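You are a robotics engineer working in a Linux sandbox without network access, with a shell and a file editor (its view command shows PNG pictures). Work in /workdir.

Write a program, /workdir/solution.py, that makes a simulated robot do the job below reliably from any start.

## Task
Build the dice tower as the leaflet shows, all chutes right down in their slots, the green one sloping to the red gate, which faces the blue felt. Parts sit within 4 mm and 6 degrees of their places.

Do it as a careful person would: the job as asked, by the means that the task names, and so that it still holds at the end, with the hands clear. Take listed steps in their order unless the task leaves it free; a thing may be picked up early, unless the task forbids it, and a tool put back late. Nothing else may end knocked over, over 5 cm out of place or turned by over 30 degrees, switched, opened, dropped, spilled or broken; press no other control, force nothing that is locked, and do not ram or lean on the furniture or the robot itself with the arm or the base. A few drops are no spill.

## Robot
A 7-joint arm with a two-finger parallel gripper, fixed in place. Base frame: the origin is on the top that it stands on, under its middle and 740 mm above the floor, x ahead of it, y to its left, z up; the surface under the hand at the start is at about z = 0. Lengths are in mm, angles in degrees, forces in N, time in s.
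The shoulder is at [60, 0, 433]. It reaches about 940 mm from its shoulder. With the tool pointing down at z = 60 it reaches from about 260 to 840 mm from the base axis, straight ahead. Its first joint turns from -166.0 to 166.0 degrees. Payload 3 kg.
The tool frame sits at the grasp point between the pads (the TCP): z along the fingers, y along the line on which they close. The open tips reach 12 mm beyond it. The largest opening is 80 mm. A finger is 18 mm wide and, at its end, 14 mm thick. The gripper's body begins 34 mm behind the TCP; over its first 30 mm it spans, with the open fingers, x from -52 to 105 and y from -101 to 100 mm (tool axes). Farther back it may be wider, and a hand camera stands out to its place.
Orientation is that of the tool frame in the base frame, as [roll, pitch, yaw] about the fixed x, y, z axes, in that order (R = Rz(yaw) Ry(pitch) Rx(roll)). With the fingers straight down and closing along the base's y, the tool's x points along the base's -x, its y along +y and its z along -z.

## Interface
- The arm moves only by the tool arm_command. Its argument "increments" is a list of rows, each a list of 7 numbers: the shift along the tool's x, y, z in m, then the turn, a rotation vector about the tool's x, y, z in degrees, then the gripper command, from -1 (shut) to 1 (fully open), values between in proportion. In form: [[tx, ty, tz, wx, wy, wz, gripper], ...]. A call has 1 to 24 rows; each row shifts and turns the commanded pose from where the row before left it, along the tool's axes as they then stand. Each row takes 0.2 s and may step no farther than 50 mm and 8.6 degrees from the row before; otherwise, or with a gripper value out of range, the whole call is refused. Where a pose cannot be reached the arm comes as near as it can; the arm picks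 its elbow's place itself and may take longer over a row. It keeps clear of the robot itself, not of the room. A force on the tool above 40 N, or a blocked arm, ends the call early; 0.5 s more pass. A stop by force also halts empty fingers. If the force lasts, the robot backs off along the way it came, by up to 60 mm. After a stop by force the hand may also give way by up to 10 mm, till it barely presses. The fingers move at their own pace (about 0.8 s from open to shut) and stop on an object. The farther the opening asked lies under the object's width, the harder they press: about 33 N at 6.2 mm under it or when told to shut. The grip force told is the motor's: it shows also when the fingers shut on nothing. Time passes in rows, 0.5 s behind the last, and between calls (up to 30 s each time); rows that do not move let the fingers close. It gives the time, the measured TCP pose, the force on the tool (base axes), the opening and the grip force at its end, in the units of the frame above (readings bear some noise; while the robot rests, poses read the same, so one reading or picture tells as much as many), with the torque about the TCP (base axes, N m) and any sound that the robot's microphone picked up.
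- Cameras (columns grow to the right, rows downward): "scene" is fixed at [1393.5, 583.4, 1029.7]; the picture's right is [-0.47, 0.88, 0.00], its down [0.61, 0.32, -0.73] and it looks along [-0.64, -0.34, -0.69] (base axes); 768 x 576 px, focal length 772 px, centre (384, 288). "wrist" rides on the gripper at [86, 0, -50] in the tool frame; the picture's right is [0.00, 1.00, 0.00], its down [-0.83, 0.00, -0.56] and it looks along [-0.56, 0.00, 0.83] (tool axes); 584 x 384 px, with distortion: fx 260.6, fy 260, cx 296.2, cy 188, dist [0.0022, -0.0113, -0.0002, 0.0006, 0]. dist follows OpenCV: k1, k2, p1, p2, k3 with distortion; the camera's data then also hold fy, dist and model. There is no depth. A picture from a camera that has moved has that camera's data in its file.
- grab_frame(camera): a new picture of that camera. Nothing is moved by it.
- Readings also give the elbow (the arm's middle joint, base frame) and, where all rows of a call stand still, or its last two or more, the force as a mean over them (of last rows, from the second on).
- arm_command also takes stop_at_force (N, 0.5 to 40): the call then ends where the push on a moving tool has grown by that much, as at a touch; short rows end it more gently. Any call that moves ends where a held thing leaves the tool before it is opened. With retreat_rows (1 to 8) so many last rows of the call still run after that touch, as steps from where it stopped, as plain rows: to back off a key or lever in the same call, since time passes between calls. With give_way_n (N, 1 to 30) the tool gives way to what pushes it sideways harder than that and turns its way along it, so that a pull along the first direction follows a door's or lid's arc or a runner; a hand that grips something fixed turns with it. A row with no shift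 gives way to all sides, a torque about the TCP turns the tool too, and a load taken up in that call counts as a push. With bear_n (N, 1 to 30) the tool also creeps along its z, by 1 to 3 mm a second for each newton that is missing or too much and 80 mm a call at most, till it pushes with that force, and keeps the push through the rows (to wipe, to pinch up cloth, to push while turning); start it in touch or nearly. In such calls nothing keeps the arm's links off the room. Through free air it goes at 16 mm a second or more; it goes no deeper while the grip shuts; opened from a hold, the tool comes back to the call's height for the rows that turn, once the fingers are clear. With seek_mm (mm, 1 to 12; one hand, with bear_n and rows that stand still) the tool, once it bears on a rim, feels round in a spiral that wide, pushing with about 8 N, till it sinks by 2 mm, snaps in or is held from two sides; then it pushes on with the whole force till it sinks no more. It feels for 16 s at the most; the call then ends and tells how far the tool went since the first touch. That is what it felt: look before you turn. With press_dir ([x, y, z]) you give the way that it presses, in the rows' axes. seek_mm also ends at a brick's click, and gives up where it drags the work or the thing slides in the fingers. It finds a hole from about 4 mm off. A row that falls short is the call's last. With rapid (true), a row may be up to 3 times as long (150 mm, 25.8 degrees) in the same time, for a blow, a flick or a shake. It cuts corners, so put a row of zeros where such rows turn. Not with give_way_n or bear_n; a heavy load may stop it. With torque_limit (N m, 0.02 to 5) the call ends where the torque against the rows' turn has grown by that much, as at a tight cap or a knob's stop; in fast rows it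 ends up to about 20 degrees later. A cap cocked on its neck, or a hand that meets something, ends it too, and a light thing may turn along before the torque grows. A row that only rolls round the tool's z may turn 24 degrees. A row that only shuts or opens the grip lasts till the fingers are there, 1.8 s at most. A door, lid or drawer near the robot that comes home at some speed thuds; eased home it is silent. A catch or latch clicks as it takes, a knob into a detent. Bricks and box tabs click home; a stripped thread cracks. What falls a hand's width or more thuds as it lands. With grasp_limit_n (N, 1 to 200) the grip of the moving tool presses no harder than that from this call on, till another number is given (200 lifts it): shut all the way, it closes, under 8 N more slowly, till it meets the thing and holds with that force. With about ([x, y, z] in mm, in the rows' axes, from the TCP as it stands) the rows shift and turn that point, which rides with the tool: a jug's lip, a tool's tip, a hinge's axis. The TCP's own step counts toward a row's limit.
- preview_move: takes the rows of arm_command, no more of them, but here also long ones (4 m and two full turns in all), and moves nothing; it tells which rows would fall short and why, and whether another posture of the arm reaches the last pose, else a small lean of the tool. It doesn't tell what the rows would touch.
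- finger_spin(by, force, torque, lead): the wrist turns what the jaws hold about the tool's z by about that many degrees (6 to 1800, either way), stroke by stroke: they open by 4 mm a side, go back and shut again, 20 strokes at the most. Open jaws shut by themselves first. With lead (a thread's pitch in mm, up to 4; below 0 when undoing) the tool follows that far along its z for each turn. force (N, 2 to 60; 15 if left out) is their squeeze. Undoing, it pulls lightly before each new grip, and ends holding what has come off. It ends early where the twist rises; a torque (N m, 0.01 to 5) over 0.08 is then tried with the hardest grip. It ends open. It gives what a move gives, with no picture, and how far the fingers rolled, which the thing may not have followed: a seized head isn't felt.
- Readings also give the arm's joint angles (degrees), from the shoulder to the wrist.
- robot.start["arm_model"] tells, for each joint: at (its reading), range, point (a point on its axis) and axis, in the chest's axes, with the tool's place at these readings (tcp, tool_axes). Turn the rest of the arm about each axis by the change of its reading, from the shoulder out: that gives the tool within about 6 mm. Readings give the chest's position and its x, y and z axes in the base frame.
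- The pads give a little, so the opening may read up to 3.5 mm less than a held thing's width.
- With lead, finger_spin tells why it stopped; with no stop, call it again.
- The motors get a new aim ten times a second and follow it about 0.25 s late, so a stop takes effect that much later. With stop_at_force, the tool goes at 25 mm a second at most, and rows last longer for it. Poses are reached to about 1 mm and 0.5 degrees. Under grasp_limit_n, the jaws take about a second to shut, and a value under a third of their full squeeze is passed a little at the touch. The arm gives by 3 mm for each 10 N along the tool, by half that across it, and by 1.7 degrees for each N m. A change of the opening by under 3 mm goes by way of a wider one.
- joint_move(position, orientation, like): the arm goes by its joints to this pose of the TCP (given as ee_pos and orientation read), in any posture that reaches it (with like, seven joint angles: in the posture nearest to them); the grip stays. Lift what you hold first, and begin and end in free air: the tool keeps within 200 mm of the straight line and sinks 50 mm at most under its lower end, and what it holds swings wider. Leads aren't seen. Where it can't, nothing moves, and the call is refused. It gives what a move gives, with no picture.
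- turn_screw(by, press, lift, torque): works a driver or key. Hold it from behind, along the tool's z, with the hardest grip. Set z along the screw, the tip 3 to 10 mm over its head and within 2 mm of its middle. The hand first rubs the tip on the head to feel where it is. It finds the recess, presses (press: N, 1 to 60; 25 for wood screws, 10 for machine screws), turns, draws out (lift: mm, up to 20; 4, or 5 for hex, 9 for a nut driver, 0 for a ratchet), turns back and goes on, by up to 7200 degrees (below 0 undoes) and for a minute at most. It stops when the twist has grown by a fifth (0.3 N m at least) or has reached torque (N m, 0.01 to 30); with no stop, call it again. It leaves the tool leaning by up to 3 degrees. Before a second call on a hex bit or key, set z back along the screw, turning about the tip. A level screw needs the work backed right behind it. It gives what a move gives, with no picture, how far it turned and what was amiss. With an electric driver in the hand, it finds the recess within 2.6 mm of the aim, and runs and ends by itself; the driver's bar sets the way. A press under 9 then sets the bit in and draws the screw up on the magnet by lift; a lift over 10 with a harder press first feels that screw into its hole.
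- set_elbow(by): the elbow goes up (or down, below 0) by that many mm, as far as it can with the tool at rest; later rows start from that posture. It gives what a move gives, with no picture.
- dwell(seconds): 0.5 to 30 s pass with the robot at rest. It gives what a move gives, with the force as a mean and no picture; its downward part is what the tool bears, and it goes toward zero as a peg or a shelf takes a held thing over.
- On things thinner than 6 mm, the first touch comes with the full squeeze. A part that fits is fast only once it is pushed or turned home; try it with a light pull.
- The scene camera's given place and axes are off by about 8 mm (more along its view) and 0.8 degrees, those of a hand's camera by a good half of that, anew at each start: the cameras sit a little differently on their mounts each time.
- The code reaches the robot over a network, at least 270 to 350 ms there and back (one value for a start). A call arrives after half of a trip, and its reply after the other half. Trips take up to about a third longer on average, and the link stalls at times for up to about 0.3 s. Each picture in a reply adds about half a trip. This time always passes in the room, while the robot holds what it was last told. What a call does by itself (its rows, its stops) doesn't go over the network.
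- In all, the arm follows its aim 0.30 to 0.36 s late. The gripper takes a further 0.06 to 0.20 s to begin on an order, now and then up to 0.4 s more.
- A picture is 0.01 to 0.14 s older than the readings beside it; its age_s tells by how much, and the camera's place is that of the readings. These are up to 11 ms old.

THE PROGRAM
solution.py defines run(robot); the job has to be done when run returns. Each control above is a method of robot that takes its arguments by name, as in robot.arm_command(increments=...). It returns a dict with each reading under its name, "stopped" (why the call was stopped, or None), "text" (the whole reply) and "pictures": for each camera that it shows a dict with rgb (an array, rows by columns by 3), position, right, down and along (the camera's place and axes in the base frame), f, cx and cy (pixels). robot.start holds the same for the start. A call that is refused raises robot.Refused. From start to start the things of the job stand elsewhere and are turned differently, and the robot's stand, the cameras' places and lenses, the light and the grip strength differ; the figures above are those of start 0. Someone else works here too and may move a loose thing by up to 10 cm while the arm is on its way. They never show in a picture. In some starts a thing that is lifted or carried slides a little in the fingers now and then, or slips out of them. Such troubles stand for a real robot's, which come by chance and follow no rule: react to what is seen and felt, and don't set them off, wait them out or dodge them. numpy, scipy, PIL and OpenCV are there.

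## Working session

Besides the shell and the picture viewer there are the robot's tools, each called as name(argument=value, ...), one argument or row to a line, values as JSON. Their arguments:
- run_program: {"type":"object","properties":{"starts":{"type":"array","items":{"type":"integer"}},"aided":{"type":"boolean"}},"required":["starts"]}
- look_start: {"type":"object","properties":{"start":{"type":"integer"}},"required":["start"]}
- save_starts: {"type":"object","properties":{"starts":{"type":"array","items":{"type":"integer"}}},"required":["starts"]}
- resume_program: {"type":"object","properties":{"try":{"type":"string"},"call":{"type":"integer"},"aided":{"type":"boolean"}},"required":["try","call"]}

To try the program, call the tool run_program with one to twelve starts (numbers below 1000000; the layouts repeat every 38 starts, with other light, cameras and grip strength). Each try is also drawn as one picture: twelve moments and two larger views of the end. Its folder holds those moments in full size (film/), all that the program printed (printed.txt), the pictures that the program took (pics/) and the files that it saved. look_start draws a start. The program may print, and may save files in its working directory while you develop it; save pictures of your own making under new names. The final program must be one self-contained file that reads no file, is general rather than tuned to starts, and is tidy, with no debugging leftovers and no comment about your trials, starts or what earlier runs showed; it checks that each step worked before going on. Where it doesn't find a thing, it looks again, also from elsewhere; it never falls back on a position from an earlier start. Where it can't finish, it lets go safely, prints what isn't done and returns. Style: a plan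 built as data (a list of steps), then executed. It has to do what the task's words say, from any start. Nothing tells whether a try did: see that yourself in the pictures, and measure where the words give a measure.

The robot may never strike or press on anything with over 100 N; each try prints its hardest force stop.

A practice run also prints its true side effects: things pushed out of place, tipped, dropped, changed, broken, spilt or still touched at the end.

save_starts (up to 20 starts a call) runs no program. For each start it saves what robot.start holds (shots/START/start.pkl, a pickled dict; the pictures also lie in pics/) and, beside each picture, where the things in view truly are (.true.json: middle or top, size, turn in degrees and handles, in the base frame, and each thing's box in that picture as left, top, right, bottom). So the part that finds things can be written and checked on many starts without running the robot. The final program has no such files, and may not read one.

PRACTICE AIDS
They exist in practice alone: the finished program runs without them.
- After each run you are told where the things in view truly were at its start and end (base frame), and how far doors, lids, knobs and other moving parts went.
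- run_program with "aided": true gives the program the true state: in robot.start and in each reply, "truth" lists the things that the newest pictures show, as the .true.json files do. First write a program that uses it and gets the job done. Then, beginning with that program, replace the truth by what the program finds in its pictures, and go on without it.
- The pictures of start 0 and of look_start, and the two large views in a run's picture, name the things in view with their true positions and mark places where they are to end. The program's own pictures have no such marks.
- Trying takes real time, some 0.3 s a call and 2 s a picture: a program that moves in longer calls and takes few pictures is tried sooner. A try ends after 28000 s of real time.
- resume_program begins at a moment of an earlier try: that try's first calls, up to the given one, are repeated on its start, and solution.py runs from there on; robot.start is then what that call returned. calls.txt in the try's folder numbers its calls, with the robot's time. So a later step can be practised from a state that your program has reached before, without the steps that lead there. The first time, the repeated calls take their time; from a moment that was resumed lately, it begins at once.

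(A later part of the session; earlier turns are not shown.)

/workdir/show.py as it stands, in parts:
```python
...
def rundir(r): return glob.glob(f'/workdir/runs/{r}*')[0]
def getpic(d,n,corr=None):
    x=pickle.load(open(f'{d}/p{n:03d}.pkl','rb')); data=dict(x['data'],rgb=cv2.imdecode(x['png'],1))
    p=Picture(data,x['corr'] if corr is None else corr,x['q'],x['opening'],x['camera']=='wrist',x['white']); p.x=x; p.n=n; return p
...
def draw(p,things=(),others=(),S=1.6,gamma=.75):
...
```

run_program(
  starts=[69,70,72,58,51,24,81,82,83,84,85,86],
  aided=true,
)

```text
start 69: the program ran to its end; ended at 680 s after 321 calls; force stops 0; side effects: none; picture: runs/026_start69/film.png
truly, at the start (base frame, mm): tower base middle [481.0, 261.0, 14.0], turned -122.0 degrees; long chute middle [694.0, 199.0, 42.0], turned -173.0 degrees; short chute middle [685.0, 269.0, 29.0], turned -173.0 degrees; short chute middle [677.0, 338.0, 29.0], turned -173.0 degrees; slotted side wall middle [786.0, 352.0, 95.0], turned -173.0 degrees; slotted side wall middle [795.0, 283.0, 95.0], turned 7.0 degrees; blue end wall middle [129.0, 268.0, 95.0], turned 169.0 degrees; red gate wall middle [143.0, 336.0, 95.0], turned 169.0 degrees; tower crown middle [21.0, 314.0, 23.0], turned -179.0 degrees
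truly, at the end (base frame, mm): tower base middle [482.0, 261.0, 14.0], turned -109.0 degrees; short chute middle [496.0, 303.0, 114.0], turned 161.0 degrees; short chute middle [504.0, 323.0, 155.0], turned 161.0 degrees; slotted side wall middle [529.0, 303.0, 96.0], turned -109.0 degrees; slotted side wall middle [471.0, 323.0, 96.0], turned -109.0 degrees; blue end wall middle [510.0, 342.0, 96.0], turned 161.0 degrees; red gate wall middle [490.0, 284.0, 96.0], turned 161.0 degrees; tower crown middle [500.0, 313.0, 188.0], turned 71.0 degrees; tower chute tray middle [739.0, 280.0, 13.0], turned -173.0 degrees; dice tower leaflet middle [432.0, -39.0, 133.0], turned 178.0 degrees
The dice tower is built.

start 70: the program ran to its end; ended at 1090 s after 458 calls; force stops 0; side effects: tower side0 on the floor; picture: runs/026_start70/film.png
truly, at the start (base frame, mm): tower base middle [566.0, 137.0, 14.0], turned -52.0 degrees; long chute middle [344.0, -1.0, 42.0], turned 40.0 degrees; short chute middle [389.0, -55.0, 29.0], turned 40.0 degrees; short chute middle [434.0, -109.0, 29.0], turned 40.0 degrees; slotted side wall middle [349.0, -179.0, 95.0], turned 40.0 degrees; slotted side wall middle [304.0, -125.0, 95.0], turned -140.0 degrees; blue end wall middle [717.0, 322.0, 95.0], turned 58.0 degrees; red gate wall middle [776.0, 285.0, 95.0], turned 58.0 degrees; tower crown middle [780.0, 436.0, 23.0], turned 147.0 degrees; dice tower leaflet middle [318.0, 367.0, 133.0], turned 42.0 degrees
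truly, at the end (base frame, mm): tower base middle [566.0, 137.0, 14.0], turned -52.0 degrees; long chute middle [344.0, -1.0, 42.0], turned 40.0 degrees; short chute middle [389.0, -55.0, 29.0], turned 40.0 degrees; short chute middle [434.0, -109.0, 29.0], turned 40.0 degrees; slotted side wall middle [304.0, -125.0, 95.0], turned -140.0 degrees; blue end wall middle [717.0, 322.0, 95.0], turned 58.0 degrees; red gate wall middle [776.0, 285.0, 95.0], turned 58.0 degrees; tower crown middle [780.0, 436.0, 23.0], turned 147.0 degrees; dice tower leaflet middle [318.0, 367.0, 133.0], turned 42.0 degrees
Trying to stand the first side wall: the arm was stopped (the held thing left the tool; the commanded pose is now the measured one).
Trying to stand the first side wall: cannot find the first side wall.
Trying to stand the first side wall: cannot find the first side wall.
Trying to stand the first side wall: cannot find the first side wall.
Trying to stand the first side wall: cannot find the first side wall.
Trying to stand the first side wall: cannot find the first side wall.
Trying to stand the first side wall: cannot find the first side wall.
Not done: stand the first side wall, stand the second side wall, keep the base to hand, slide in the green chute, slide in the middle chute, slide in the top chute, stand the red gate wall, stand the blue wall, put on the crown.

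start 72: the program ran to its end; ended at 621 s after 302 calls; force stops 0; side effects: none; picture: runs/026_start72/film.png
truly, at the start (base frame, mm): tower base middle [466.0, 388.0, 14.0], turned 147.0 degrees; long chute middle [756.0, 232.0, 42.0], turned -164.0 degrees; short chute middle [738.0, 299.0, 29.0], turned -164.0 degrees; short chute middle [719.0, 367.0, 29.0], turned -164.0 degrees; slotted side wall middle [825.0, 397.0, 95.0], turned -164.0 degrees; slotted side wall middle [844.0, 329.0, 95.0], turned 16.0 degrees; blue end wall middle [227.0, 339.0, 95.0], turned -170.0 degrees; red gate wall middle [215.0, 408.0, 95.0], turned -170.0 degrees; tower crown middle [109.0, 344.0, 23.0], turned -158.0 degrees; tower wall tray middle [172.0, 335.0, 13.0], turned -170.0 degrees
truly, at the end (base frame, mm): tower base middle [466.0, 388.0, 14.0], turned 147.0 degrees; short chute middle [504.0, 364.0, 114.0], turned -123.0 degrees; short chute middle [522.0, 353.0, 155.0], turned -123.0 degrees; slotted side wall middle [496.0, 332.0, 96.0], turned 147.0 degrees; blue end wall middle [538.0, 341.0, 96.0], turned -123.0 degrees; red gate wall middle [486.0, 375.0, 96.0], turned -123.0 degrees; tower crown middle [512.0, 357.0, 188.0], turned 147.0 degrees; tower chute tray middle [790.0, 317.0, 13.0], turned -164.0 degrees; dice tower leaflet middle [498.0, 10.0, 133.0], turned -169.0 degrees; tower wall tray middle [172.0, 335.0, 13.0], turned -170.0 degrees
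The dice tower is built.

start 58: the program ran to its end; ended at 616 s after 301 calls; force stops 0; side effects: none; picture: runs/026_start58/film.png
truly, at the start (base frame, mm): tower base middle [422.0, -399.0, 14.0], turned 71.0 degrees; long chute middle [183.0, -301.0, 42.0], turned 4.0 degrees; short chute middle [188.0, -371.0, 29.0], turned 4.0 degrees; short chute middle [193.0, -441.0, 29.0], turned 4.0 degrees; slotted side wall middle [83.0, -449.0, 95.0], turned 4.0 degrees; slotted side wall middle [78.0, -379.0, 95.0], turned -176.0 degrees; blue end wall middle [695.0, -380.0, 95.0], turned 8.0 degrees; red gate wall middle [704.0, -449.0, 95.0], turned 8.0 degrees; tower crown middle [668.0, -312.0, 23.0], turned 7.0 degrees; dice tower leaflet middle [444.0, -57.0, 133.0], turned 7.0 degrees; tower chute tray middle [133.0, -380.0, 13.0], turned 4.0 degrees
truly, at the end (base frame, mm): tower base middle [422.0, -399.0, 14.0], turned 71.0 degrees; long chute middle [404.0, -452.0, 58.0], turned -19.0 degrees; short chute middle [409.0, -441.0, 114.0], turned 161.0 degrees; short chute middle [402.0, -462.0, 155.0], turned -19.0 degrees; slotted side wall middle [375.0, -441.0, 96.0], turned 71.0 degrees; slotted side wall middle [434.0, -461.0, 96.0], turned 71.0 degrees; blue end wall middle [395.0, -480.0, 96.0], turned -19.0 degrees; red gate wall middle [414.0, -422.0, 96.0], turned -19.0 degrees; tower crown middle [405.0, -452.0, 188.0], turned -19.0 degrees; tower chute tray middle [133.0, -380.0, 13.0], turned 4.0 degrees; dice tower leaflet middle [444.0, -57.0, 133.0], turned 7.0 degrees; tower wall tray middle [750.0, -377.0, 13.0], turned 8.0 degrees
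The dice tower is built.

start 51: the program ran to its end; ended at 671 s after 316 calls; force stops 0; side effects: none; picture: runs/026_start51/film.png
truly, at the start (base frame, mm): tower base middle [439.0, 334.0, 14.0], turned 63.0 degrees; long chute middle [737.0, 238.0, 42.0], turned -173.0 degrees; short chute middle [728.0, 308.0, 29.0], turned -173.0 degrees; short chute middle [719.0, 377.0, 29.0], turned -173.0 degrees; slotted side wall middle [828.0, 391.0, 95.0], turned -173.0 degrees; slotted side wall middle [837.0, 322.0, 95.0], turned 7.0 degrees; blue end wall middle [201.0, 332.0, 95.0], turned 175.0 degrees; red gate wall middle [207.0, 402.0, 95.0], turned 175.0 degrees; tower crown middle [89.0, 366.0, 23.0], turned -173.0 degrees; tower wall tray middle [147.0, 341.0, 13.0], turned 175.0 degrees
truly, at the end (base frame, mm): tower base middle [456.0, 370.0, 14.0], turned 76.0 degrees; long chute middle [443.0, 315.0, 58.0], turned 166.0 degrees; short chute middle [445.0, 327.0, 114.0], turned 166.0 degrees; short chute middle [441.0, 306.0, 155.0], turned 166.0 degrees; slotted side wall middle [413.0, 324.0, 96.0], turned 76.0 degrees; slotted side wall middle [473.0, 309.0, 96.0], turned 76.0 degrees; blue end wall middle [435.0, 287.0, 96.0], turned 166.0 degrees; red gate wall middle [450.0, 346.0, 96.0], turned 166.0 degrees; tower crown middle [443.0, 317.0, 188.0], turned 166.0 degrees; dice tower leaflet middle [453.0, 23.0, 133.0], turned 173.0 degrees; tower chute tray middle [782.0, 320.0, 13.0], turned -173.0 degrees; tower wall tray middle [147.0, 341.0, 13.0], turned 175.0 degrees
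The dice tower is built.

start 24: the program ran to its end; ended at 657 s after 311 calls; force stops 0; side effects: none; picture: runs/026_start24/film.png
truly, at the start (base frame, mm): tower base middle [564.0, 113.0, 14.0], turned 120.0 degrees; long chute middle [336.0, -7.0, 42.0], turned 50.0 degrees; short chute middle [390.0, -52.0, 29.0], turned 50.0 degrees; short chute middle [443.0, -97.0, 29.0], turned 50.0 degrees; slotted side wall middle [372.0, -182.0, 95.0], turned 50.0 degrees; slotted side wall middle [319.0, -136.0, 95.0], turned -130.0 degrees; blue end wall middle [726.0, 327.0, 95.0], turned 43.0 degrees; red gate wall middle [774.0, 276.0, 95.0], turned 43.0 degrees; tower crown middle [824.0, 373.0, 23.0], turned 73.0 degrees; dice tower leaflet middle [307.0, 333.0, 133.0], turned 54.0 degrees
truly, at the end (base frame, mm): tower base middle [564.0, 114.0, 14.0], turned 120.0 degrees; long chute middle [593.0, 65.0, 58.0], turned -150.0 degrees; short chute middle [587.0, 76.0, 114.0], turned 30.0 degrees; short chute middle [597.0, 57.0, 155.0], turned 30.0 degrees; slotted side wall middle [565.0, 51.0, 96.0], turned 120.0 degrees; slotted side wall middle [619.0, 82.0, 96.0], turned 120.0 degrees; blue end wall middle [607.0, 39.0, 96.0], turned 30.0 degrees; red gate wall middle [576.0, 93.0, 96.0], turned 30.0 degrees; tower crown middle [592.0, 67.0, 188.0], turned -60.0 degrees; tower chute tray middle [358.0, -98.0, 13.0], turned 50.0 degrees; dice tower leaflet middle [307.0, 333.0, 133.0], turned 54.0 degrees; tower wall tray middle [769.0, 361.0, 13.0], turned 43.0 degrees
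The dice tower is built.

start 81: the program ran to its end; ended at 673 s after 324 calls; force stops 0; side effects: none; picture: runs/026_start81/film.png
truly, at the start (base frame, mm): tower base middle [514.0, 76.0, 14.0], turned -67.0 degrees; long chute middle [256.0, -45.0, 42.0], turned 55.0 degrees; short chute middle [313.0, -85.0, 29.0], turned 55.0 degrees; short chute middle [371.0, -124.0, 29.0], turned 55.0 degrees; slotted side wall middle [308.0, -215.0, 95.0], turned 55.0 degrees; slotted side wall middle [250.0, -175.0, 95.0], turned -125.0 degrees; blue end wall middle [682.0, 332.0, 95.0], turned 22.0 degrees; red gate wall middle [708.0, 267.0, 95.0], turned 22.0 degrees; tower crown middle [662.0, 391.0, 23.0], turned -147.0 degrees; dice tower leaflet middle [306.0, 343.0, 133.0], turned 42.0 degrees; tower wall tray middle [735.0, 348.0, 13.0], turned 22.0 degrees
truly, at the end (base frame, mm): tower base middle [514.0, 76.0, 14.0], turned -67.0 degrees; long chute middle [492.0, 127.0, 58.0], turned 23.0 degrees; short chute middle [497.0, 117.0, 114.0], turned 23.0 degrees; short chute middle [487.0, 136.0, 155.0], turned 23.0 degrees; slotted side wall middle [521.0, 138.0, 96.0], turned -67.0 degrees; slotted side wall middle [464.0, 114.0, 96.0], turned -67.0 degrees; blue end wall middle [480.0, 155.0, 96.0], turned 23.0 degrees; red gate wall middle [504.0, 98.0, 96.0], turned 23.0 degrees; tower crown middle [492.0, 126.0, 188.0], turned -157.0 degrees; dice tower leaflet middle [306.0, 343.0, 133.0], turned 42.0 degrees; tower wall tray middle [735.0, 348.0, 13.0], turned 22.0 degrees; tower chute tray middle [286.0, -132.0, 13.0], turned 55.0 degrees
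The dice tower is built.

start 82: the program ran to its end; ended at 647 s after 305 calls; force stops 0; side effects: none; picture: runs/026_start82/film.png
truly, at the start (base frame, mm): tower base middle [403.0, 378.0, 14.0], turned -97.0 degrees; long chute middle [663.0, 323.0, 42.0], turned 154.0 degrees; short chute middle [693.0, 386.0, 29.0], turned 154.0 degrees; short chute middle [723.0, 449.0, 29.0], turned 154.0 degrees; slotted side wall middle [822.0, 402.0, 95.0], turned 154.0 degrees; slotted side wall middle [792.0, 339.0, 95.0], turned -26.0 degrees; blue end wall middle [148.0, 411.0, 95.0], turned -172.0 degrees; red gate wall middle [139.0, 480.0, 95.0], turned -172.0 degrees; tower crown middle [46.0, 364.0, 23.0], turned -172.0 degrees; tower wall tray middle [93.0, 409.0, 13.0], turned -172.0 degrees; dice tower leaflet middle [390.0, 65.0, 133.0], turned 178.0 degrees
truly, at the end (base frame, mm): tower base middle [403.0, 377.0, 14.0], turned -97.0 degrees; long chute middle [409.0, 433.0, 58.0], turned 174.0 degrees; short chute middle [409.0, 421.0, 114.0], turned 174.0 degrees; short chute middle [410.0, 443.0, 155.0], turned 174.0 degrees; slotted side wall middle [440.0, 428.0, 96.0], turned -96.0 degrees; slotted side wall middle [378.0, 435.0, 96.0], turned -97.0 degrees; blue end wall middle [413.0, 463.0, 96.0], turned 174.0 degrees; red gate wall middle [405.0, 401.0, 96.0], turned 173.0 degrees; tower crown middle [410.0, 432.0, 188.0], turned 173.0 degrees; tower wall tray middle [93.0, 409.0, 13.0], turned -172.0 degrees; tower chute tray middle [744.0, 365.0, 13.0], turned 155.0 degrees; dice tower leaflet middle [390.0, 65.0, 133.0], turned 178.0 degrees
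The dice tower is built.

start 83: the program ran to its end; ended at 696 s after 330 calls; force stops 0; side effects: none; picture: runs/026_start83/film.png
truly, at the start (base frame, mm): tower base middle [252.0, -450.0, 14.0], turned 85.0 degrees; long chute middle [250.0, -720.0, 42.0], turned 103.0 degrees; short chute middle [319.0, -704.0, 29.0], turned 103.0 degrees; short chute middle [387.0, -689.0, 29.0], turned 103.0 degrees; slotted side wall middle [411.0, -796.0, 95.0], turned 103.0 degrees; slotted side wall middle [343.0, -812.0, 95.0], turned -77.0 degrees; blue end wall middle [323.0, -212.0, 95.0], turned 93.0 degrees; red gate wall middle [393.0, -208.0, 95.0], turned 93.0 degrees; tower crown middle [334.0, -89.0, 23.0], turned 13.0 degrees; tower wall tray middle [325.0, -156.0, 13.0], turned 93.0 degrees; dice tower leaflet middle [5.0, -486.0, 133.0], turned 83.0 degrees
truly, at the end (base frame, mm): tower base middle [252.0, -450.0, 14.0], turned 72.0 degrees; short chute middle [239.0, -492.0, 114.0], turned 162.0 degrees; short chute middle [232.0, -512.0, 155.0], turned 162.0 degrees; slotted side wall middle [206.0, -493.0, 96.0], turned 72.0 degrees; slotted side wall middle [265.0, -511.0, 96.0], turned 72.0 degrees; blue end wall middle [226.0, -531.0, 96.0], turned -18.0 degrees; red gate wall middle [245.0, -473.0, 96.0], turned -17.0 degrees; tower crown middle [235.0, -503.0, 188.0], turned -17.0 degrees; dice tower leaflet middle [5.0, -486.0, 133.0], turned 83.0 degrees; tower chute tray middle [338.0, -757.0, 13.0], turned 102.0 degrees; tower wall tray middle [325.0, -156.0, 13.0], turned 93.0 degrees
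The dice tower is built.

start 84: the program ran to its end; ended at 670 s after 325 calls; force stops 0; side effects: none; picture: runs/026_start84/film.png
truly, at the start (base frame, mm): tower base middle [518.0, 337.0, 14.0], turned -71.0 degrees; long chute middle [751.0, 239.0, 42.0], turned -167.0 degrees; short chute middle [736.0, 307.0, 29.0], turned -167.0 degrees; short chute middle [720.0, 375.0, 29.0], turned -167.0 degrees; slotted side wall middle [827.0, 400.0, 95.0], turned -167.0 degrees; slotted side wall middle [843.0, 332.0, 95.0], turned 13.0 degrees; blue end wall middle [213.0, 360.0, 95.0], turned -167.0 degrees; red gate wall middle [198.0, 428.0, 95.0], turned -167.0 degrees; tower crown middle [96.0, 359.0, 23.0], turned -155.0 degrees; dice tower leaflet middle [454.0, 33.0, 133.0], turned -179.0 degrees
truly, at the end (base frame, mm): tower base middle [518.0, 337.0, 14.0], turned -71.0 degrees; long chute middle [500.0, 391.0, 58.0], turned -161.0 degrees; short chute middle [504.0, 379.0, 114.0], turned -161.0 degrees; short chute middle [497.0, 400.0, 155.0], turned -161.0 degrees; slotted side wall middle [529.0, 399.0, 96.0], turned -71.0 degrees; slotted side wall middle [471.0, 380.0, 96.0], turned -71.0 degrees; blue end wall middle [490.0, 419.0, 96.0], turned -161.0 degrees; red gate wall middle [510.0, 360.0, 96.0], turned -161.0 degrees; tower crown middle [500.0, 389.0, 188.0], turned -161.0 degrees; tower chute tray middle [789.0, 323.0, 13.0], turned -167.0 degrees; dice tower leaflet middle [454.0, 33.0, 133.0], turned -179.0 degrees; tower wall tray middle [159.0, 352.0, 13.0], turned -167.0 degrees
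Trying to put on the crown: the crown has moved.
The dice tower is built.

start 85: the program ran to its end; ended at 3088 s after 867 calls; force stops 0; side effects: none; picture: runs/026_start85/film.png
truly, at the start (base frame, mm): tower base middle [588.0, 192.0, 14.0], turned -77.0 degrees; long chute middle [330.0, 83.0, 42.0], turned 40.0 degrees; short chute middle [375.0, 30.0, 29.0], turned 40.0 degrees; short chute middle [420.0, -23.0, 29.0], turned 40.0 degrees; slotted side wall middle [336.0, -95.0, 95.0], turned 40.0 degrees; slotted side wall middle [291.0, -41.0, 95.0], turned -140.0 degrees; blue end wall middle [701.0, 389.0, 95.0], turned 47.0 degrees; red gate wall middle [752.0, 342.0, 95.0], turned 47.0 degrees; tower crown middle [670.0, 459.0, 23.0], turned 151.0 degrees; tower chute tray middle [336.0, -9.0, 13.0], turned 40.0 degrees
truly, at the end (base frame, mm): tower base middle [588.0, 192.0, 14.0], turned -77.0 degrees; long chute middle [575.0, 246.0, 58.0], turned 13.0 degrees; short chute middle [577.0, 235.0, 114.0], turned 13.0 degrees; short chute middle [573.0, 256.0, 155.0], turned 13.0 degrees; slotted side wall middle [606.0, 253.0, 96.0], turned -76.0 degrees; slotted side wall middle [546.0, 238.0, 96.0], turned -76.0 degrees; blue end wall middle [705.0, 395.0, 95.0], turned 47.0 degrees; red gate wall middle [759.0, 356.0, 100.0], turned 47.0 degrees; tower crown middle [672.0, 466.0, 23.0], turned 152.0 degrees; tower wall tray middle [744.0, 434.0, 13.0], turned 47.0 degrees
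Trying to stand the red gate wall: the red wall met something on its way.
Trying to stand the red gate wall: the red wall met something on its way.
Trying to stand the red gate wall: the red wall does not go in.
Trying to stand the red gate wall: the red wall met something on its way.
Trying to stand the red gate wall: the red wall does not go in.
Trying to stand the red gate wall: the red wall met something on its way.
Trying to stand the red gate wall: the red wall does not go in.
Not done: stand the red gate wall, stand the blue wall, put on the crown.

start 86: the program ran to its end; ended at 691 s after 308 calls; force stops 0; side effects: none; picture: runs/026_start86/film.png
truly, at the start (base frame, mm): tower base middle [503.0, 157.0, 14.0], turned -89.0 degrees; long chute middle [329.0, -29.0, 42.0], turned 43.0 degrees; short chute middle [376.0, -80.0, 29.0], turned 43.0 degrees; short chute middle [424.0, -132.0, 29.0], turned 43.0 degrees; slotted side wall middle [343.0, -206.0, 95.0], turned 43.0 degrees; slotted side wall middle [296.0, -155.0, 95.0], turned -137.0 degrees; blue end wall middle [706.0, 324.0, 95.0], turned 50.0 degrees; red gate wall middle [760.0, 279.0, 95.0], turned 50.0 degrees; tower crown middle [663.0, 384.0, 23.0], turned 63.0 degrees; dice tower leaflet middle [309.0, 374.0, 133.0], turned 29.0 degrees; tower chute tray middle [339.0, -121.0, 13.0], turned 43.0 degrees; tower wall tray middle [746.0, 362.0, 13.0], turned 50.0 degrees
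truly, at the end (base frame, mm): tower base middle [503.0, 157.0, 14.0], turned -89.0 degrees; long chute middle [502.0, 213.0, 58.0], turned 1.0 degrees; short chute middle [503.0, 201.0, 114.0], turned 1.0 degrees; short chute middle [501.0, 223.0, 155.0], turned -179.0 degrees; slotted side wall middle [533.0, 213.0, 96.0], turned -89.0 degrees; slotted side wall middle [471.0, 212.0, 96.0], turned -89.0 degrees; blue end wall middle [502.0, 243.0, 96.0], turned 1.0 degrees; red gate wall middle [502.0, 181.0, 96.0], turned 1.0 degrees; tower crown middle [503.0, 212.0, 188.0], turned 1.0 degrees; dice tower leaflet middle [309.0, 374.0, 133.0], turned 29.0 degrees; tower wall tray middle [746.0, 362.0, 13.0], turned 50.0 degrees
The dice tower is built.
```

```bash
cd /workdir; python3 rep.py 026 | cut -c1-900; grep -n "step 9" -A70 runs/026_start85/trace.txt | cut -c1-200 | head -120
```

```text
24 (L24) |0 |1 |2 |3 |4 |5 |6 [119] NOTE hop by rows |7 |8 |9 |10 |11 t 594.40 cpu 59.72 :: The dice tower is built.
51 (L13) |0 |1 |2 shift |3 |4 SLIDE[96][4.8, 0.3, 14.8] tilt 0/0.03 SLIDE[100][5.6, -0.8, 14.6] tilt 0/0.16 SLIDE[104][5.6, -0.3, 13.9] tilt 0/0.06 |5 |6 SLIDE[129][-0.2, -0.1, 14.4] tilt 1/0.03 SLIDE[133][-0.2, 0.3, 14.6] tilt 45/44.99 SLIDE[137][-0.7, 0.0, 14.0] tilt 45/44.98 |7 |8 |9 |10 |11 t 609.00 cpu 59.05 :: The dice tower is built.
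58 (L20) |0 |1 |2 |3 |4 |5 |6 |7 |8 |9 |10 |11 t 562.60 cpu 57.78 :: The dice tower is built.
69 (L31) |0 |1 |2 shift |3 |4 |5 |6 |7 |8 |9 |10 |11 t 619.40 cpu 60.92 :: The dice tower is built.
70 (L32) |0 |1 |2 |3 [49] STOP joint_move the held thing left the tool; the commanded pose is now the  [-0.40 0.10 -0.30] [-0.01 -0.01 0.02] [49] SOUND heard thud [49] TROUBLE Trouble('the arm was stopped (the held thing left the tool; the commanded pose is now the measured one)') [49] NOTE recover False |3 [113] TROUBLE Trouble('cannot find the first side wall') [113] NOTE recover True |3 [178] TROUBLE Trouble('cannot find the first side wall') [178] NOTE recover False |3 [255] TROUBLE Trouble('cannot find the first side wall') [255] NOTE recover True |3 [318] TROUBLE Trouble('cannot find the first side wall') [318] NOTE recover False |3 [393] TROUBLE Trouble('cannot find the first side wall') [393] NOTE recover True |3 [456] TROUBLE Trouble('cannot find the first side wall') [456] NOTE recover True t 937.50 cpu 303.46 :: Trying to stand the first side wall: the arm was stopped (the hel
Trying to stand the first side wall: cannot find the first side wall.
Trying to stand the first side wall: cannot find the first side wall.
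Trying to stand the first s
72 (L34) |0 |1 |2 |3 |4 |5 |6 |7 |8 |9 |10 |11 t 562.30 cpu 51.46 :: The dice tower is built.
81 (L5) |0 |1 |2 |3 |4 |5 |6 |7 |8 |9 |10 |11 t 614.60 cpu 60.29 :: The dice tower is built.
82 (L6) |0 |1 |2 |3 |4 |5 |6 |7 |8 |9 |10 |11 t 588.00 cpu 55.73 :: The dice tower is built.
83 (L7) |0 |1 |2 shift |3 |4 hops4 |5 |6 |7 |8 |9 |10 |11 t 635.00 cpu 55.11 :: The dice tower is built.
84 (L8) |0 |1 |2 |3 |4 |5 |6 |7 |8 |9 |10 |11 [288] TROUBLE Trouble('the crown has moved') [288] NOTE recover False |11 t 602.60 cpu 56.37 :: Trying to put on the crown: the crown has moved.
The dice tower is built.
85 (L9) |0 |1 |2 |3 |4 |5 |6 [122] NOTE hop by rows |7 |8 |9 SLIDE[227][-1.6, 1.5, 19.8] tilt 0/0.11 SLIDE[231][-1.5, 1.0, 25.7] tilt 1/0.11 [232] TROUBLE Trouble('the red wall met something on its way') [232] NOTE recover False |9 SLIDE[238][-1.3, 0.1, 25.1] tilt 1/0.15 [239] TROUBLE Trouble('the red wall met something on its way') [239] NOTE recover True SLIDE[246][-1.5, -0.0, 25.1] tilt 0/0.37 SLIDE[248][-2.3, 0.7, 24.9] tilt 0/0.38 [354] TROUBLE in recover Trouble('the red wall does not go in') [354] NOTE recover False hops89 |9 SLIDE[360][0.2, 0.1, 25.2] tilt 1/0.13 [361] TROUBLE Trouble('the red wall met something on its way') [361] NOTE recover True SLIDE[368][0.2, 0.6, 24.1] tilt 1/0.18 SLIDE[371][0.0, 0.0, 24.0] tilt 1/0.17 [483] TROUBLE in recover Trouble('the red wall does not go in') [483] NOTE recover False hops93 |9 SLIDE[489][1.9, 0.6, 24.4] tilt 3/0.15 [490] TROUBLE Troub
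Trying to stand the red gate wall: the red wall met something on its way.
Trying to stand the red gate wall: the red wall does not go in.
Trying to stand the red gate wall: the red wall met something on its way.
Trying to stan
86 (L10) |0 |1 |2 |3 |4 |5 |6 |7 |8 |9 |10 |11 t 631.40 cpu 67.23 :: The dice tower is built.
236:[209] ==== step 9 stand the red gate wall t 466.40 cpu 47.96
237-[210]   hop [  27.7   39.4   -1.4   81.5  -17.4   66.  -108.5] [709.8 271.1 289.2] 0.00 468.80
238-[211]   hop [ 15.8  51.7   6.3  72.9  10.8  54.2 -88.8] [758.2 292.9 215. ] 0.00 470.60
239-[213] pic 46 wrist
240-[213]   fit 68 red wall  pics [46] q 0.81 n 208 [ 3.79  0.14 -0.    0.13  0.07  0.87] [0.22 0.22 0.1  0.12 0.08 0.24]
241-[213] grip red wall [  0.   0. 150.   0.  -0.   0.] 5 0.54 [ 24.97  57.39   1.91  63.05  -1.76  59.7  -21.  ]
242-[214]   hop [ 21.2  44.2  -2.2  73.8  -2.8  55.8 -52. ] [785.4 249.  298.9] 0.00 476.00
243-[215]   hop [ 25.1  57.4   1.8  63.   -1.9  59.7 -21. ] [751.8 340.2 202.7] 0.00 477.90
244-[218] pic 47 wrist
245-[218]   fit 69 red wall  pics [47] q 0.82 n 154 [ 0.01  0.54  0.    0.05 -0.   -1.07] [0.4  0.15 0.1  0.06 0.09 0.11]
246-[218]   fit 70 red wall  pics [46 47] q 0.79 n 360 [ 0.22 -0.06 -0.   -0.02  0.04  0.07] [0.16 0.13 0.09 0.05 0.07 0.1 ]
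247-[223] closed 4.50
248-[224] pic 48 wrist
249-[224] in hand [ 0.22  0.15  0.15 -0.18  0.    0.13]
250-[227] pic 49 wrist
251-[227]   TRUTH held red gate wall err(tool) [-1.63  1.51 19.8 ] tilt 0 est 0.11 yaw 47.00 est 47.01
252-[228]   hop [  9.6  36.8   1.1  86.8 -15.4  61.  -20.6] [749.2  90.9 282.8] 4.30 500.40
253-[229]   hop [ 19.6  22.4   0.2 125.   -0.1  32.6   6.4] [588.4 190.2 208.2] 4.30 502.70
254-[231] pic 50 wrist
255-[231]   TRUTH held red gate wall err(tool) [-1.48  1.01 25.72] tilt 1 est 0.11 yaw 13.00 est 13.44
256-[231]   fit 71 base  pics [50] q 0.78 n 144 [ 0.    0.92  0.   -0.   -0.   -0.35] [0.17 0.2  0.   0.   0.   0.12]
257-[231]   fit 72 base  pics [50] q 0.73 n 142 [-0.06  0.1   0.   -0.   -0.    0.05] [0.11 0.12 0.   0.   0.   0.07]
258-[232] STOP arm_command stopped in row 8: the force on the tool changed by as much a [0.90 -0.20 0.70] [-0.07 -0.04 0.01]
259-[232] TROUBLE Trouble('the red wall met something on its way')
260-[232] NOTE recover False
261:[234] ==== step 9 stand the red gate wall t 511.00 cpu 52.06
262-[235]   hop [ 17.6   7.5  -7.4 133.    5.6  42.7  -1.4] [558.8  94.7 281. ] 4.30 513.00
263-[236]   hop [ 20.9  22.4  -1.1 124.9   0.9  32.5   5.6] [588.8 190.4 208.3] 4.10 514.60
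264-[238] pic 51 wrist
265-[238]   TRUTH held red gate wall err(tool) [-1.26  0.14 25.13] tilt 1 est 0.15 yaw 13.00 est 13.51
266-[238]   fit 73 base  pics [51] q 0.78 n 141 [ 0.06  0.7   0.   -0.   -0.   -0.46] [0.17 0.2  0.   0.   0.   0.12]
267-[238]   fit 74 base  pics [51] q 0.74 n 141 [-0.02  0.01  0.    0.    0.   -0.08] [0.11 0.12 0.   0.   0.   0.07]
268-[239] STOP arm_command stopped in row 8: the force on the tool changed by as much a [0.40 -1.10 0.80] [-0.05 -0.01 0.01]
269-[239] TROUBLE Trouble('the red wall met something on its way')
270-[239] NOTE recover True
271-[242]   hop [ 13.3  25.9  -4.2 108.2   2.1  50.2 -17.8] [669.7  99.9 260.7] 3.90 525.80
272-[243]   hop [ 20.2  31.4  -2.8  97.2   1.6  55.2 -25.3] [689.6 201.2 272.6] 3.90 527.40
273-[244]   hop [ 23.7  57.7   4.1  62.5  -4.   60.3 -19. ] [751.4 341.  203.1] 3.90 529.60
274-[246] pic 52 wrist
275-[246]   TRUTH held red gate wall err(tool) [-1.46 -0.05 25.14] tilt 0 est 0.37 yaw 47.00 est 46.96
276-[246] put down False 17.60 [751.32 340.8    8.39] [-0.  0.  1.]
277-[248] pic 53 wrist
278-[248]   TRUTH held red gate wall err(tool) [-2.27  0.71 24.94] tilt 0 est 0.38 yaw 47.00 est 46.94
279-[249] STOP arm_command stopped in row 5: the force on the tool changed by as much a [-0.20 0.20 1.20] [-0.05 0.01 -0.03]
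280-[249] feel True [0. 0.] 25.36 [ 0.36  0.29 25.36 -0.05  0.29  0.01]
281-[250] STOP arm_command stopped in row 13: the force on the tool changed by as much  [-0.50 -0.50 0.30] [-0.04 0.05 -0.02]
282-[250] feel True [-1.2  0. ] 25.26 [ 0.62  0.08 25.26  0.05 -0.11  0.01]
283-[251] STOP arm_command stopped in row 14: the force on the tool changed by as much  [-1.10 -0.50 0.80] [-0.10 0.06 0.01]
284-[251] feel True [1.2 0. ] 25.47 [ 3.17  0.28 25.47  0.05 -0.11  0.01]
285-[252] STOP arm_command stopped in row 14: the force on the tool changed by as much  [0.60 0.20 0.40] [0.04 -0.05 -0.01]
286-[252] feel True [-2.4  0. ] 25.36 [ 0.24  0.1  25.36 -0.05  0.09  0.01]
287-[253] STOP arm_command stopped in row 16: the force on the tool changed by as much  [-0.80 -0.50 -0.20] [0.03 -0.02 -0.03]
288-[253] feel True [2.4 0. ] 25.97 [ 3.41 -0.03 25.97 -0.05  0.39  0.01]
289-[254] STOP arm_command stopped in row 14: the force on the tool changed by as much  [0.40 0.10 0.70] [0.03 -0.01 -0.02]
290-[254] feel True [ 0.  -1.2] 25.77 [ 2.67 -1.06 25.77  0.05  0.09  0.01]
291-[255] STOP arm_command stopped in row 14: the force on the tool changed by as much  [-0.10 -0.60 0.30] [0.03 -0.01 0.03]
292-[255] feel True [0.  1.2] 25.86 [ 2.39  1.   25.86  0.05  0.09  0.01]
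293-[256] STOP arm_command stopped in row 14: the force on the tool changed by as much  [0.60 -0.20 0.60] [0.12 -0.06 0.01]
294-[256] feel True [-3.6  0. ] 25.16 [-0.23  0.25 25.16  0.05 -0.11  0.01]
295-[257] STOP arm_command stopped in row 18: the force on the tool changed by as much  [0.00 -0.30 0.70] [-0.05 -0.03 0.02]
296-[257] feel True [3.6 0. ] 25.88 [ 4.47 -0.14 25.88 -0.05  0.39  0.01]
297-[258] STOP arm_command stopped in row 16: the force on the tool changed by as much  [-0.20 -0.30 0.10] [0.12 -0.02 0.02]
298-[258] feel True [-1.2 -1.2] 25.37 [ 1.75 -0.53 25.37  0.05 -0.01  0.01]
299-[259] STOP arm_command stopped in row 14: the force on the tool changed by as much  [0.00 -0.10 1.30] [-0.03 -0.03 -0.03]
300-[259] feel True [-1.2  1.2] 25.36 [ 0.92  1.4  25.36  0.05  0.09  0.01]
301-[260] STOP arm_command stopped in row 14: the force on the tool changed by as much  [0.10 -0.90 -0.50] [-0.06 -0.02 0.02]
302-[260] feel True [ 1.2 -1.2] 25.37 [ 1.8  -0.41 25.37  0.05  0.19  0.01]
303-[261] STOP arm_command stopped in row 15: the force on the tool changed by as much  [0.40 0.30 0.10] [-0.03 0.05 -0.03]
304-[261] feel True [1.2 1.2] 25.66 [ 2.4   0.9  25.66 -0.15  0.09  0.01]
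305-[262] STOP arm_command stopped in row 18: the force on the tool changed by as much  [0.20 0.40 1.00] [0.09 -0.10 0.03]
306-[262] feel True [-4.8  0. ] 25.46 [-1.44  0.13 25.46 -0.15 -0.21  0.11]
307-[263] STOP arm_command stopped in row 19: the force on the tool changed by as much  [0.40 -0.80 0.90] [-0.10 0.02 -0.03]
308-[263] feel True [4.8 0. ] 25.97 [ 6.56  0.14 25.97 -0.25  0.09  0.01]
309-[264] STOP arm_command stopped in row 19: the force on the tool changed by as much  [-0.40 -0.60 0.90] [0.09 -0.03 0.01]
310-[264] feel True [-2.4 -1.2] 25.27 [ 0.98 -1.58 25.27 -0.15 -0.21  0.01]
311-[265] STOP arm_command stopped in row 14: the force on the tool changed by as much  [0.60 0.30 1.40] [0.01 -0.12 0.01]
312-[265] feel True [-2.4  1.2] 25.36 [ 0.21  1.56 25.36  0.05  0.09  0.11]
313-[266] STOP arm_command stopped in row 16: the force on the tool changed by as much  [0.10 -0.40 1.40] [-0.08 0.06 -0.01]
314-[266] feel True [ 2.4 -1.2] 25.77 [ 4.09 -0.21 25.77  0.05  0.29  0.11]
315-[267] STOP arm_command stopped in row 14: the force on the tool changed by as much  [-0.10 -0.60 0.00] [-0.04 0.03 -0.02]
316-[267] feel True [2.4 1.2] 25.87 [ 4.53  0.97 25.87 -0.15  0.09  0.11]
317-[268] STOP arm_command stopped in row 19: the force on the tool changed by as much  [0.00 0.20 1.30] [0.04 -0.04 0.03]
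318-[268] feel True [-6.  0.] 25.36 [-1.92 -0.22 25.36 -0.15 -0.11  0.11]
319-[269] STOP arm_command stopped in row 22: the force on the tool changed by as much  [-1.40 -0.80 -0.10] [-0.08 0.05 -0.01]
320-[269] feel True [6. 0.] 26.38 [ 8.11 -0.22 26.38 -0.15  0.19  0.11]
321-[270] STOP arm_command stopped in row 18: the force on the tool changed by as much  [-0.60 0.40 0.30] [0.08 0.00 0.02]
322-[270] feel True [ 0.  -2.4] 25.77 [ 3.93 -2.55 25.77 -0.05 -0.11  0.11]
323-[271] STOP arm_command stopped in row 16: the force on the tool changed by as much  [0.00 -0.80 0.20] [-0.05 -0.01 0.00]
324-[271] feel True [0.  2.4] 25.66 [ 3.37  2.35 25.66 -0.15  0.09  0.11]
325-[272] STOP arm_command stopped in row 16: the force on the tool changed by as much  [0.70 0.10 1.10] [0.09 -0.08 0.01]
326-[272] feel True [-3.6 -1.2] 25.16 [ 0.59 -1.29 25.16 -0.15 -0.11  0.11]
327-[273] STOP arm_command stopped in row 14: the force on the tool changed by as much  [0.00 -0.80 0.50] [0.02 -0.01 0.00]
328-[273] feel True [-3.6  1.2] 25.46 [-0.09  1.06 25.46 -0.15 -0.01  0.11]
329-[274] STOP arm_command stopped in row 18: the force on the tool changed by as much  [0.10 -0.30 0.00] [0.00 -0.02 -0.02]
330-[274] feel True [ 3.6 -1.2] 26.18 [ 5.63 -0.95 26.18 -0.05  0.29  0.11]
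331-[275] STOP arm_command stopped in row 13: the force on the tool changed by as much  [-1.00 -1.10 1.20] [-0.09 -0.03 0.00]
--
459:[356] ==== step 9 stand the red gate wall t 994.20 cpu 65.13
460-[357]   hop [  6.8  36.9   4.8  87.  -17.9  61.5 -19.8] [747.2  93.3 280.8] 4.00 997.60
461-[358]   hop [ 19.8  22.4   0.1 124.7   0.1  32.8   6.2] [588.8 191.5 208.6] 4.00 999.90
462-[360] pic 54 wrist
463-[360]   TRUTH held red gate wall err(tool) [ 0.22  0.13 25.17] tilt 1 est 0.13 yaw 14.00 est 13.72
464-[360]   fit 75 base  pics [54] q 0.77 n 144 [-0.01  0.69  0.    0.   -0.   -0.29] [0.17 0.2  0.   0.   0.   0.12]
465-[360]   fit 76 base  pics [54] q 0.73 n 144 [-0.04  0.13  0.   -0.   -0.   -0.  ] [0.11 0.12 0.   0.   0.   0.07]
466-[361] STOP arm_command stopped in row 8: the force on the tool changed by as much a [0.40 -0.50 0.70] [-0.07 -0.05 -0.01]
467-[361] TROUBLE Trouble('the red wall met something on its way')
468-[361] NOTE recover True
469-[364]   hop [ 13.3  26.1  -4.3 107.9   2.3  50.4 -17.8] [670.3 100.  260.5] 4.10 1011.80
470-[365]   hop [ 20.1  31.3  -2.8  97.4   1.6  54.9 -25.6] [689.6 200.8 272.7] 4.10 1013.30
471-[366]   hop [ 23.8  57.8   4.   62.5  -3.9  60.2 -18.9] [751.9 341.  202.9] 4.10 1015.50
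472-[368] pic 55 wrist
473-[368]   TRUTH held red gate wall err(tool) [ 0.24  0.63 24.08] tilt 1 est 0.18 yaw 47.00 est 46.76
474-[368] put down False 17.60 [751.32 340.8    8.39] [-0.  0.  1.]
475-[369] STOP arm_command stopped in row 6: the force on the tool changed by as much a [1.50 0.50 0.00] [-0.01 -0.07 0.02]
476-[371] pic 56 wrist
477-[371]   TRUTH held red gate wall err(tool) [ 0.    0.05 24.  ] tilt 1 est 0.17 yaw 47.00 est 46.77
478-[372] STOP arm_command stopped in row 9: the force on the tool changed by as much a [0.20 0.10 0.90] [0.01 -0.06 -0.01]
479-[372] feel True [0. 0.] 42.06 [ 0.71 -0.47 42.06 -0.25  0.09 -0.09]
480-[373] STOP arm_command stopped in row 13: the force on the tool changed by as much  [0.50 -0.70 1.50] [-0.03 0.00 0.00]
481-[373] feel True [-1.2  0. ] 42.06 [ 0.   -0.04 42.06 -0.15  0.09 -0.09]
```

```bash
cd /workdir; grep -n "step 3" -A45 runs/026_start70/trace.txt | cut -c1-200 | head -60
```

```text
47:[32] ==== step 3 stand the first side wall t 60.50 cpu 13.77
48-[33]   hop [ -35.1    3.7    5.9  149.7   -5.6   40.3 -189. ] [ 394.  -192.4  215.1] 80.10 66.40
49-[35] pic 11 wrist
50-[35]   fit 14 first side wall  pics [11] q 0.84 n 239 [ 0.35  0.56 -0.01  0.01 -0.06 -0.64] [0.21 0.28 0.1  0.11 0.08 0.29]
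51-[35]   fit 15 first side wall  pics [11] q 0.56 n 247 [-0.32 -0.66 -0.01  0.    0.02 -1.02] [0.23 0.35 0.1  0.13 0.08 0.32]
52-[35] grip first side wall [  0.   0. 150.   0.  -0.   0.] 5 0.31 [ 43.42 -18.88 -87.38 163.33 -48.44  25.5  -37.  ]
53-[36]   hop [ 43.4 -19.2 -87.6 163.3 -48.9  25.5 -37. ] [ 349.8 -180.2  203.5] 80.10 75.30
54-[39] pic 12 wrist
55-[39]   fit 16 first side wall  pics [12] q 0.91 n 140 [-0.76  0.61 -0.   -0.06 -0.02  0.33] [0.31 0.21 0.1  0.07 0.09 0.19]
56-[39]   fit 17 first side wall  pics [11 12] q 0.84 n 379 [ 0.45 -0.13 -0.16 -0.03 -0.01 -0.09] [0.17 0.18 0.08 0.06 0.07 0.16]
57-[44] closed 4.60
58-[45] pic 13 wrist
59-[45] in hand [-0.41  0.79  0.66  0.18  0.3   0.  ]
60-[48] pic 14 wrist
61-[48]   TRUTH held slotted side wall err(tool) [-0.39  0.84 -0.16] tilt 0 est 0.04 yaw 39.00 est 38.96
62-[49] STOP joint_move the held thing left the tool; the commanded pose is now the  [-0.40 0.10 -0.30] [-0.01 -0.01 0.02]
63-[49]   hop [ 46.9   1.8 -57.  146.9 -15.8  27.8  12.6] [516.7 -91.  266.7] 0.00 97.70
64-[49] SOUND heard thud
65-[49] TROUBLE Trouble('the arm was stopped (the held thing left the tool; the commanded pose is now the measured one)')
66-[49] NOTE recover False
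67:[50] ==== step 3 stand the first side wall t 99.00 cpu 17.62
68-[51]   hop [ 44.1   1.3 -56.  134.5  -7.6  62.6 -20.2] [ 482.9 -110.5  310.5] 0.00 101.10
69-[53] pic 15 wrist
70-[54]   hop [ 10.7  -8.2 -36.9 149.6 -14.5  38.9 -62.1] [ 440.8 -189.   289.8] 0.00 105.10
71-[56] pic 16 wrist
72-[56] seek first side wall 0.62 [708.77 234.62  37.21]
73-[57]   hop [ 19.2  42.4  -0.4 100.    1.1  36.9 -26.9] [689.  215.  151.6] 0.00 111.90
74-[59] pic 17 wrist
75-[60]   hop [ 11.6  43.7   7.   97.7  -6.9  38.5 -47.8] [698.7 208.4 152.1] 0.00 115.40
76-[62] pic 18 wrist
77-[63]   hop [ 17.1  33.2   2.4 107.1  -2.1  39.6 -12.9] [662.8 212.4 202.7] 0.00 119.40
78-[64]   hop [ 32.3  36.7  -9.2 103.4   7.4  39.9  49.5] [659.8 263.2 193.5] 0.00 122.00
79-[66] pic 19 wrist
80-[66] seek first side wall 0.61 [673.5  299.78  21.75]
81-[66]   fit 18 first side wall  pics [17 18 19] q 0.27 n 538 [-1.33  1.59 -3.95 -0.29  0.45 -0.5 ] [0.13 0.31 0.17 0.29 0.13 0.8 ]
82-[66]   fit 19 first side wall  pics [17 18 19] q 0.27 n 529 [-0.34  0.8  -0.23  0.75  0.37 -0.4 ] [0.12 0.3  0.18 0.28 0.12 0.65]
83-[66]   fit 20 first side wall  pics [17 18 19] q 0.37 n 586 [ 3.62  0.19  0.58 -1.72 -0.29  1.02] [0.08 0.27 0.19 0.28 0.1  0.75]
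84-[66]   fit 21 first side wall  pics [17 18 19] q 0.37 n 585 [ 0.02  0.06 -1.14 -0.1  -0.    0.3 ] [0.08 0.26 0.19 0.27 0.1  0.61]
85-[66]   fit 22 first side wall  pics [17 18 19] q 0.36 n 646 [-3.63 -0.01  4.15  1.37  0.26  0.43] [0.08 0.23 0.18 0.26 0.1  0.68]
86-[66]   fit 23 first side wall  pics [17 18 19] q 0.36 n 645 [-0.01  0.02  0.14 -0.02 -0.    0.02] [0.08 0.22 0.18 0.25 0.1  0.58]
87-[66]   fit 24 first side wall  pics [17 18 19] q 0.31 n 459 [ 1.58 -2.24 -0.73 -1.07 -0.87 -1.57] [0.12 0.33 0.2  0.34 0.12 0.86]
88-[66]   fit 25 first side wall  pics [17 18 19] q 0.28 n 428 [ 0.13  0.07 -0.08  0.3  -0.06 -0.11] [0.14 0.34 0.2  0.36 0.14 0.72]
89-[66] inspect 0.37 [674.86 302.97  23.04] [0.32 0.95 0.  ]
90-[67]   hop [  7.5   9.1   7.8 123.3  -1.2  66.8   1. ] [529.3 126.  310.5] 0.00 135.70
91-[69] pic 20 wrist
92-[70]   hop [  0.    9.4   3.2 129.5  -6.9  40.5 -96.5] [597.5  22.6 290. ] 0.00 141.00
93-[72] pic 21 wrist
94-[72] seek first side wall 0.64 [802.83 258.19  59.64]
95-[73]   hop [ 17.7  47.5  -0.5  79.3   1.   52.7 -27.3] [762.2 219.3 215.3] 0.00 148.90
96-[75] pic 22 wrist
97-[76]   hop [ 19.6  45.5  -8.   73.2  -5.5  55.2 -61.3] [813.8 161.4 293.3] 0.00 153.10
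98-[77]   hop [ 17.   63.3   0.1  56.6   0.5  60.  -82.2] [807.1 230.8 174.7] 0.00 154.70
99-[79] pic 23 wrist
100-[80]   hop [  6.   36.   -1.6  81.6  -3.1  43.4 -61.7] [839.5  59.4 368.2] 0.00 159.80
101-[81]   hop [29.5 51.2 -9.8 73.4  8.5 55.4 49.3] [754.4 287.2 215.2] 0.00 163.70
102-[83] pic 24 wrist
103-[83] seek first side wall 0.59 [816.67 281.18  13.44]
104-[84]   hop [ 16.2  10.9 -16.2 118.6   0.2  59.6  28.1] [604.6  -2.4 333.4] 0.00 172.40
105-[85]   hop [  0.2 -29.6 -19.8 163.4  -9.8  64.3   8.6] [314.7 -83.4 310.4] 0.00 174.90
106-[87] pic 25 wrist
```

View /workdir/runs/026_start70/film.png

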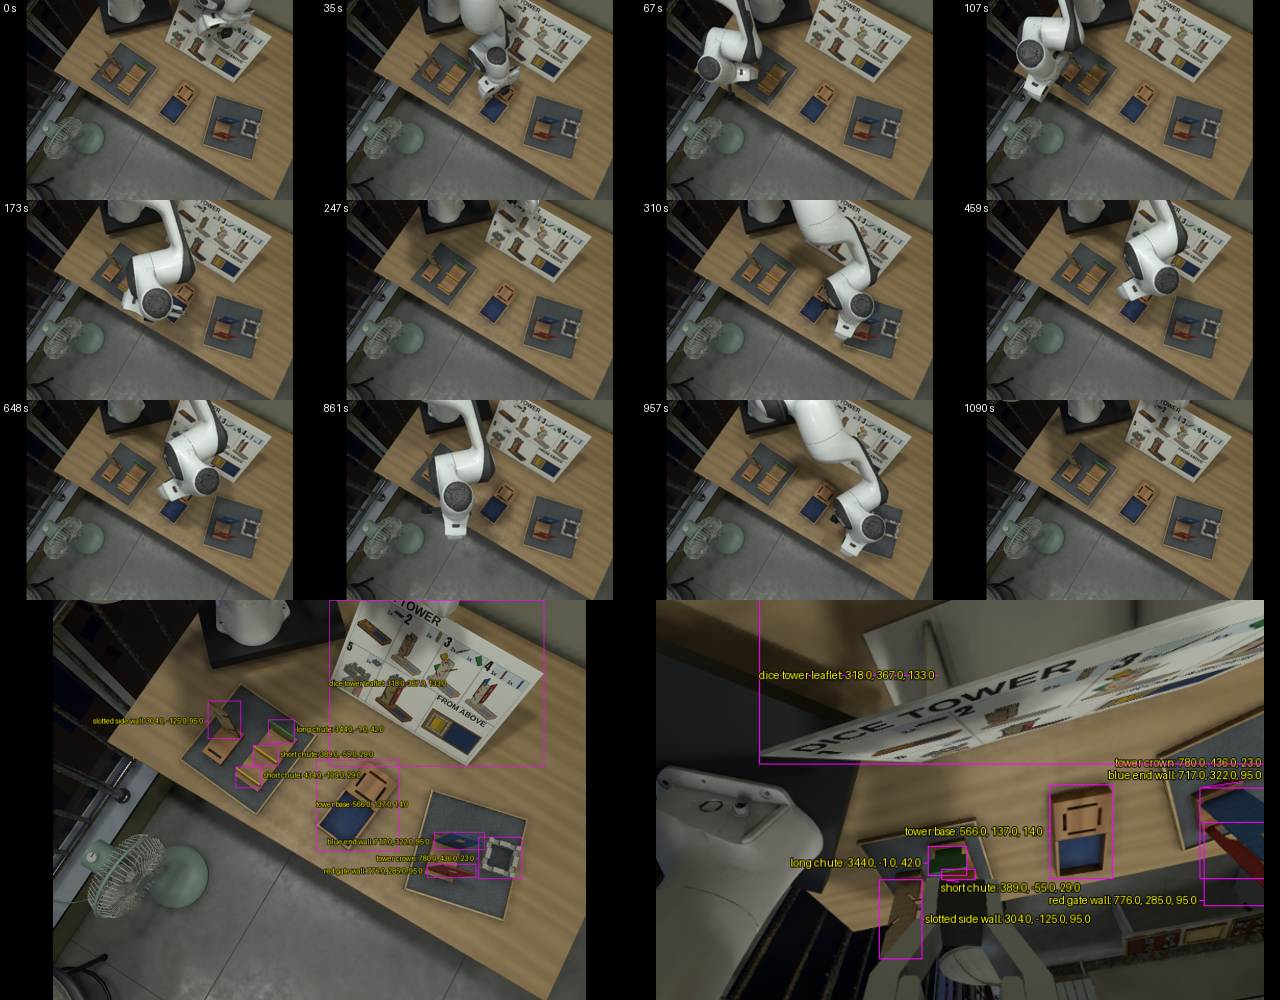

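```bash
cd /workdir; grep -h "TRUTH held\|in hand\|] pic" runs/026_start51/trace.txt | grep -B3 "14\.[48]\]" | cut -c1-120 | head -30; cat > t8.py <<'E'
from show import *
ims=[]
for r,ns in (('026_start85',(48,49,50)),('026_start51',(22,23,24)),('026_start51',(29,30,31))):
    for n in ns:
        p=getpic(rundir(r),n); im=draw(p,S=1.5)[:, 250:630]; cv2.putText(im,f'{r[-2:]} {n}',(5,25),0,.8,(0,255,255),2); ims.append(im[:520])
cv2.imwrite('v/a.jpg',np.vstack([np.hstack(ims[:3]+ims[3:5]),np.hstack(ims[5:]+[ims[0]*0])]))
E
python3 t8.py; cat t_slide.py | head -30
```

```text
import sys
from show import *
H=pickle.load(open('held.pkl','rb'))
rng=np.random.default_rng(1)
res={}
def est(p,name,prior):
    t=Thing(name,SHAPES[name],prior@up(-9),True)
    r=fit([p],t,[],(0.3,0.3,7,0.15,0.15,0.15),inv(prior)[:3,3]+[0,0,9])
    return -(inv(prior)@t.pose)[2,3],r.quality
for h in H[::int(sys.argv[1])]:
    p=getpic(h['d'],h['n']); real=-h['err'][2]; real=real if real>3 else 0
    s=0 if real or rng.random()<.5 else rng.uniform(0,18)
    e,q=est(p,h['name'],h['prior']@up(s))
    res.setdefault(h['name'].split()[-2:][0] if 'yellow' in h['name'] or 'side' in h['name'] else h['name'],[]).append(e-s-real)
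    if abs(e-s-real)>3 or real: print(h['d'],h['n'],h['name'],'s %.1f real %.1f est %.1f q %.2f'%(s,real,e,q))
for k,v in res.items(): print(k,len(v),'mean %.2f sd %.2f max %.1f'%(np.mean(v),np.std(v),np.abs(v).max()))
```

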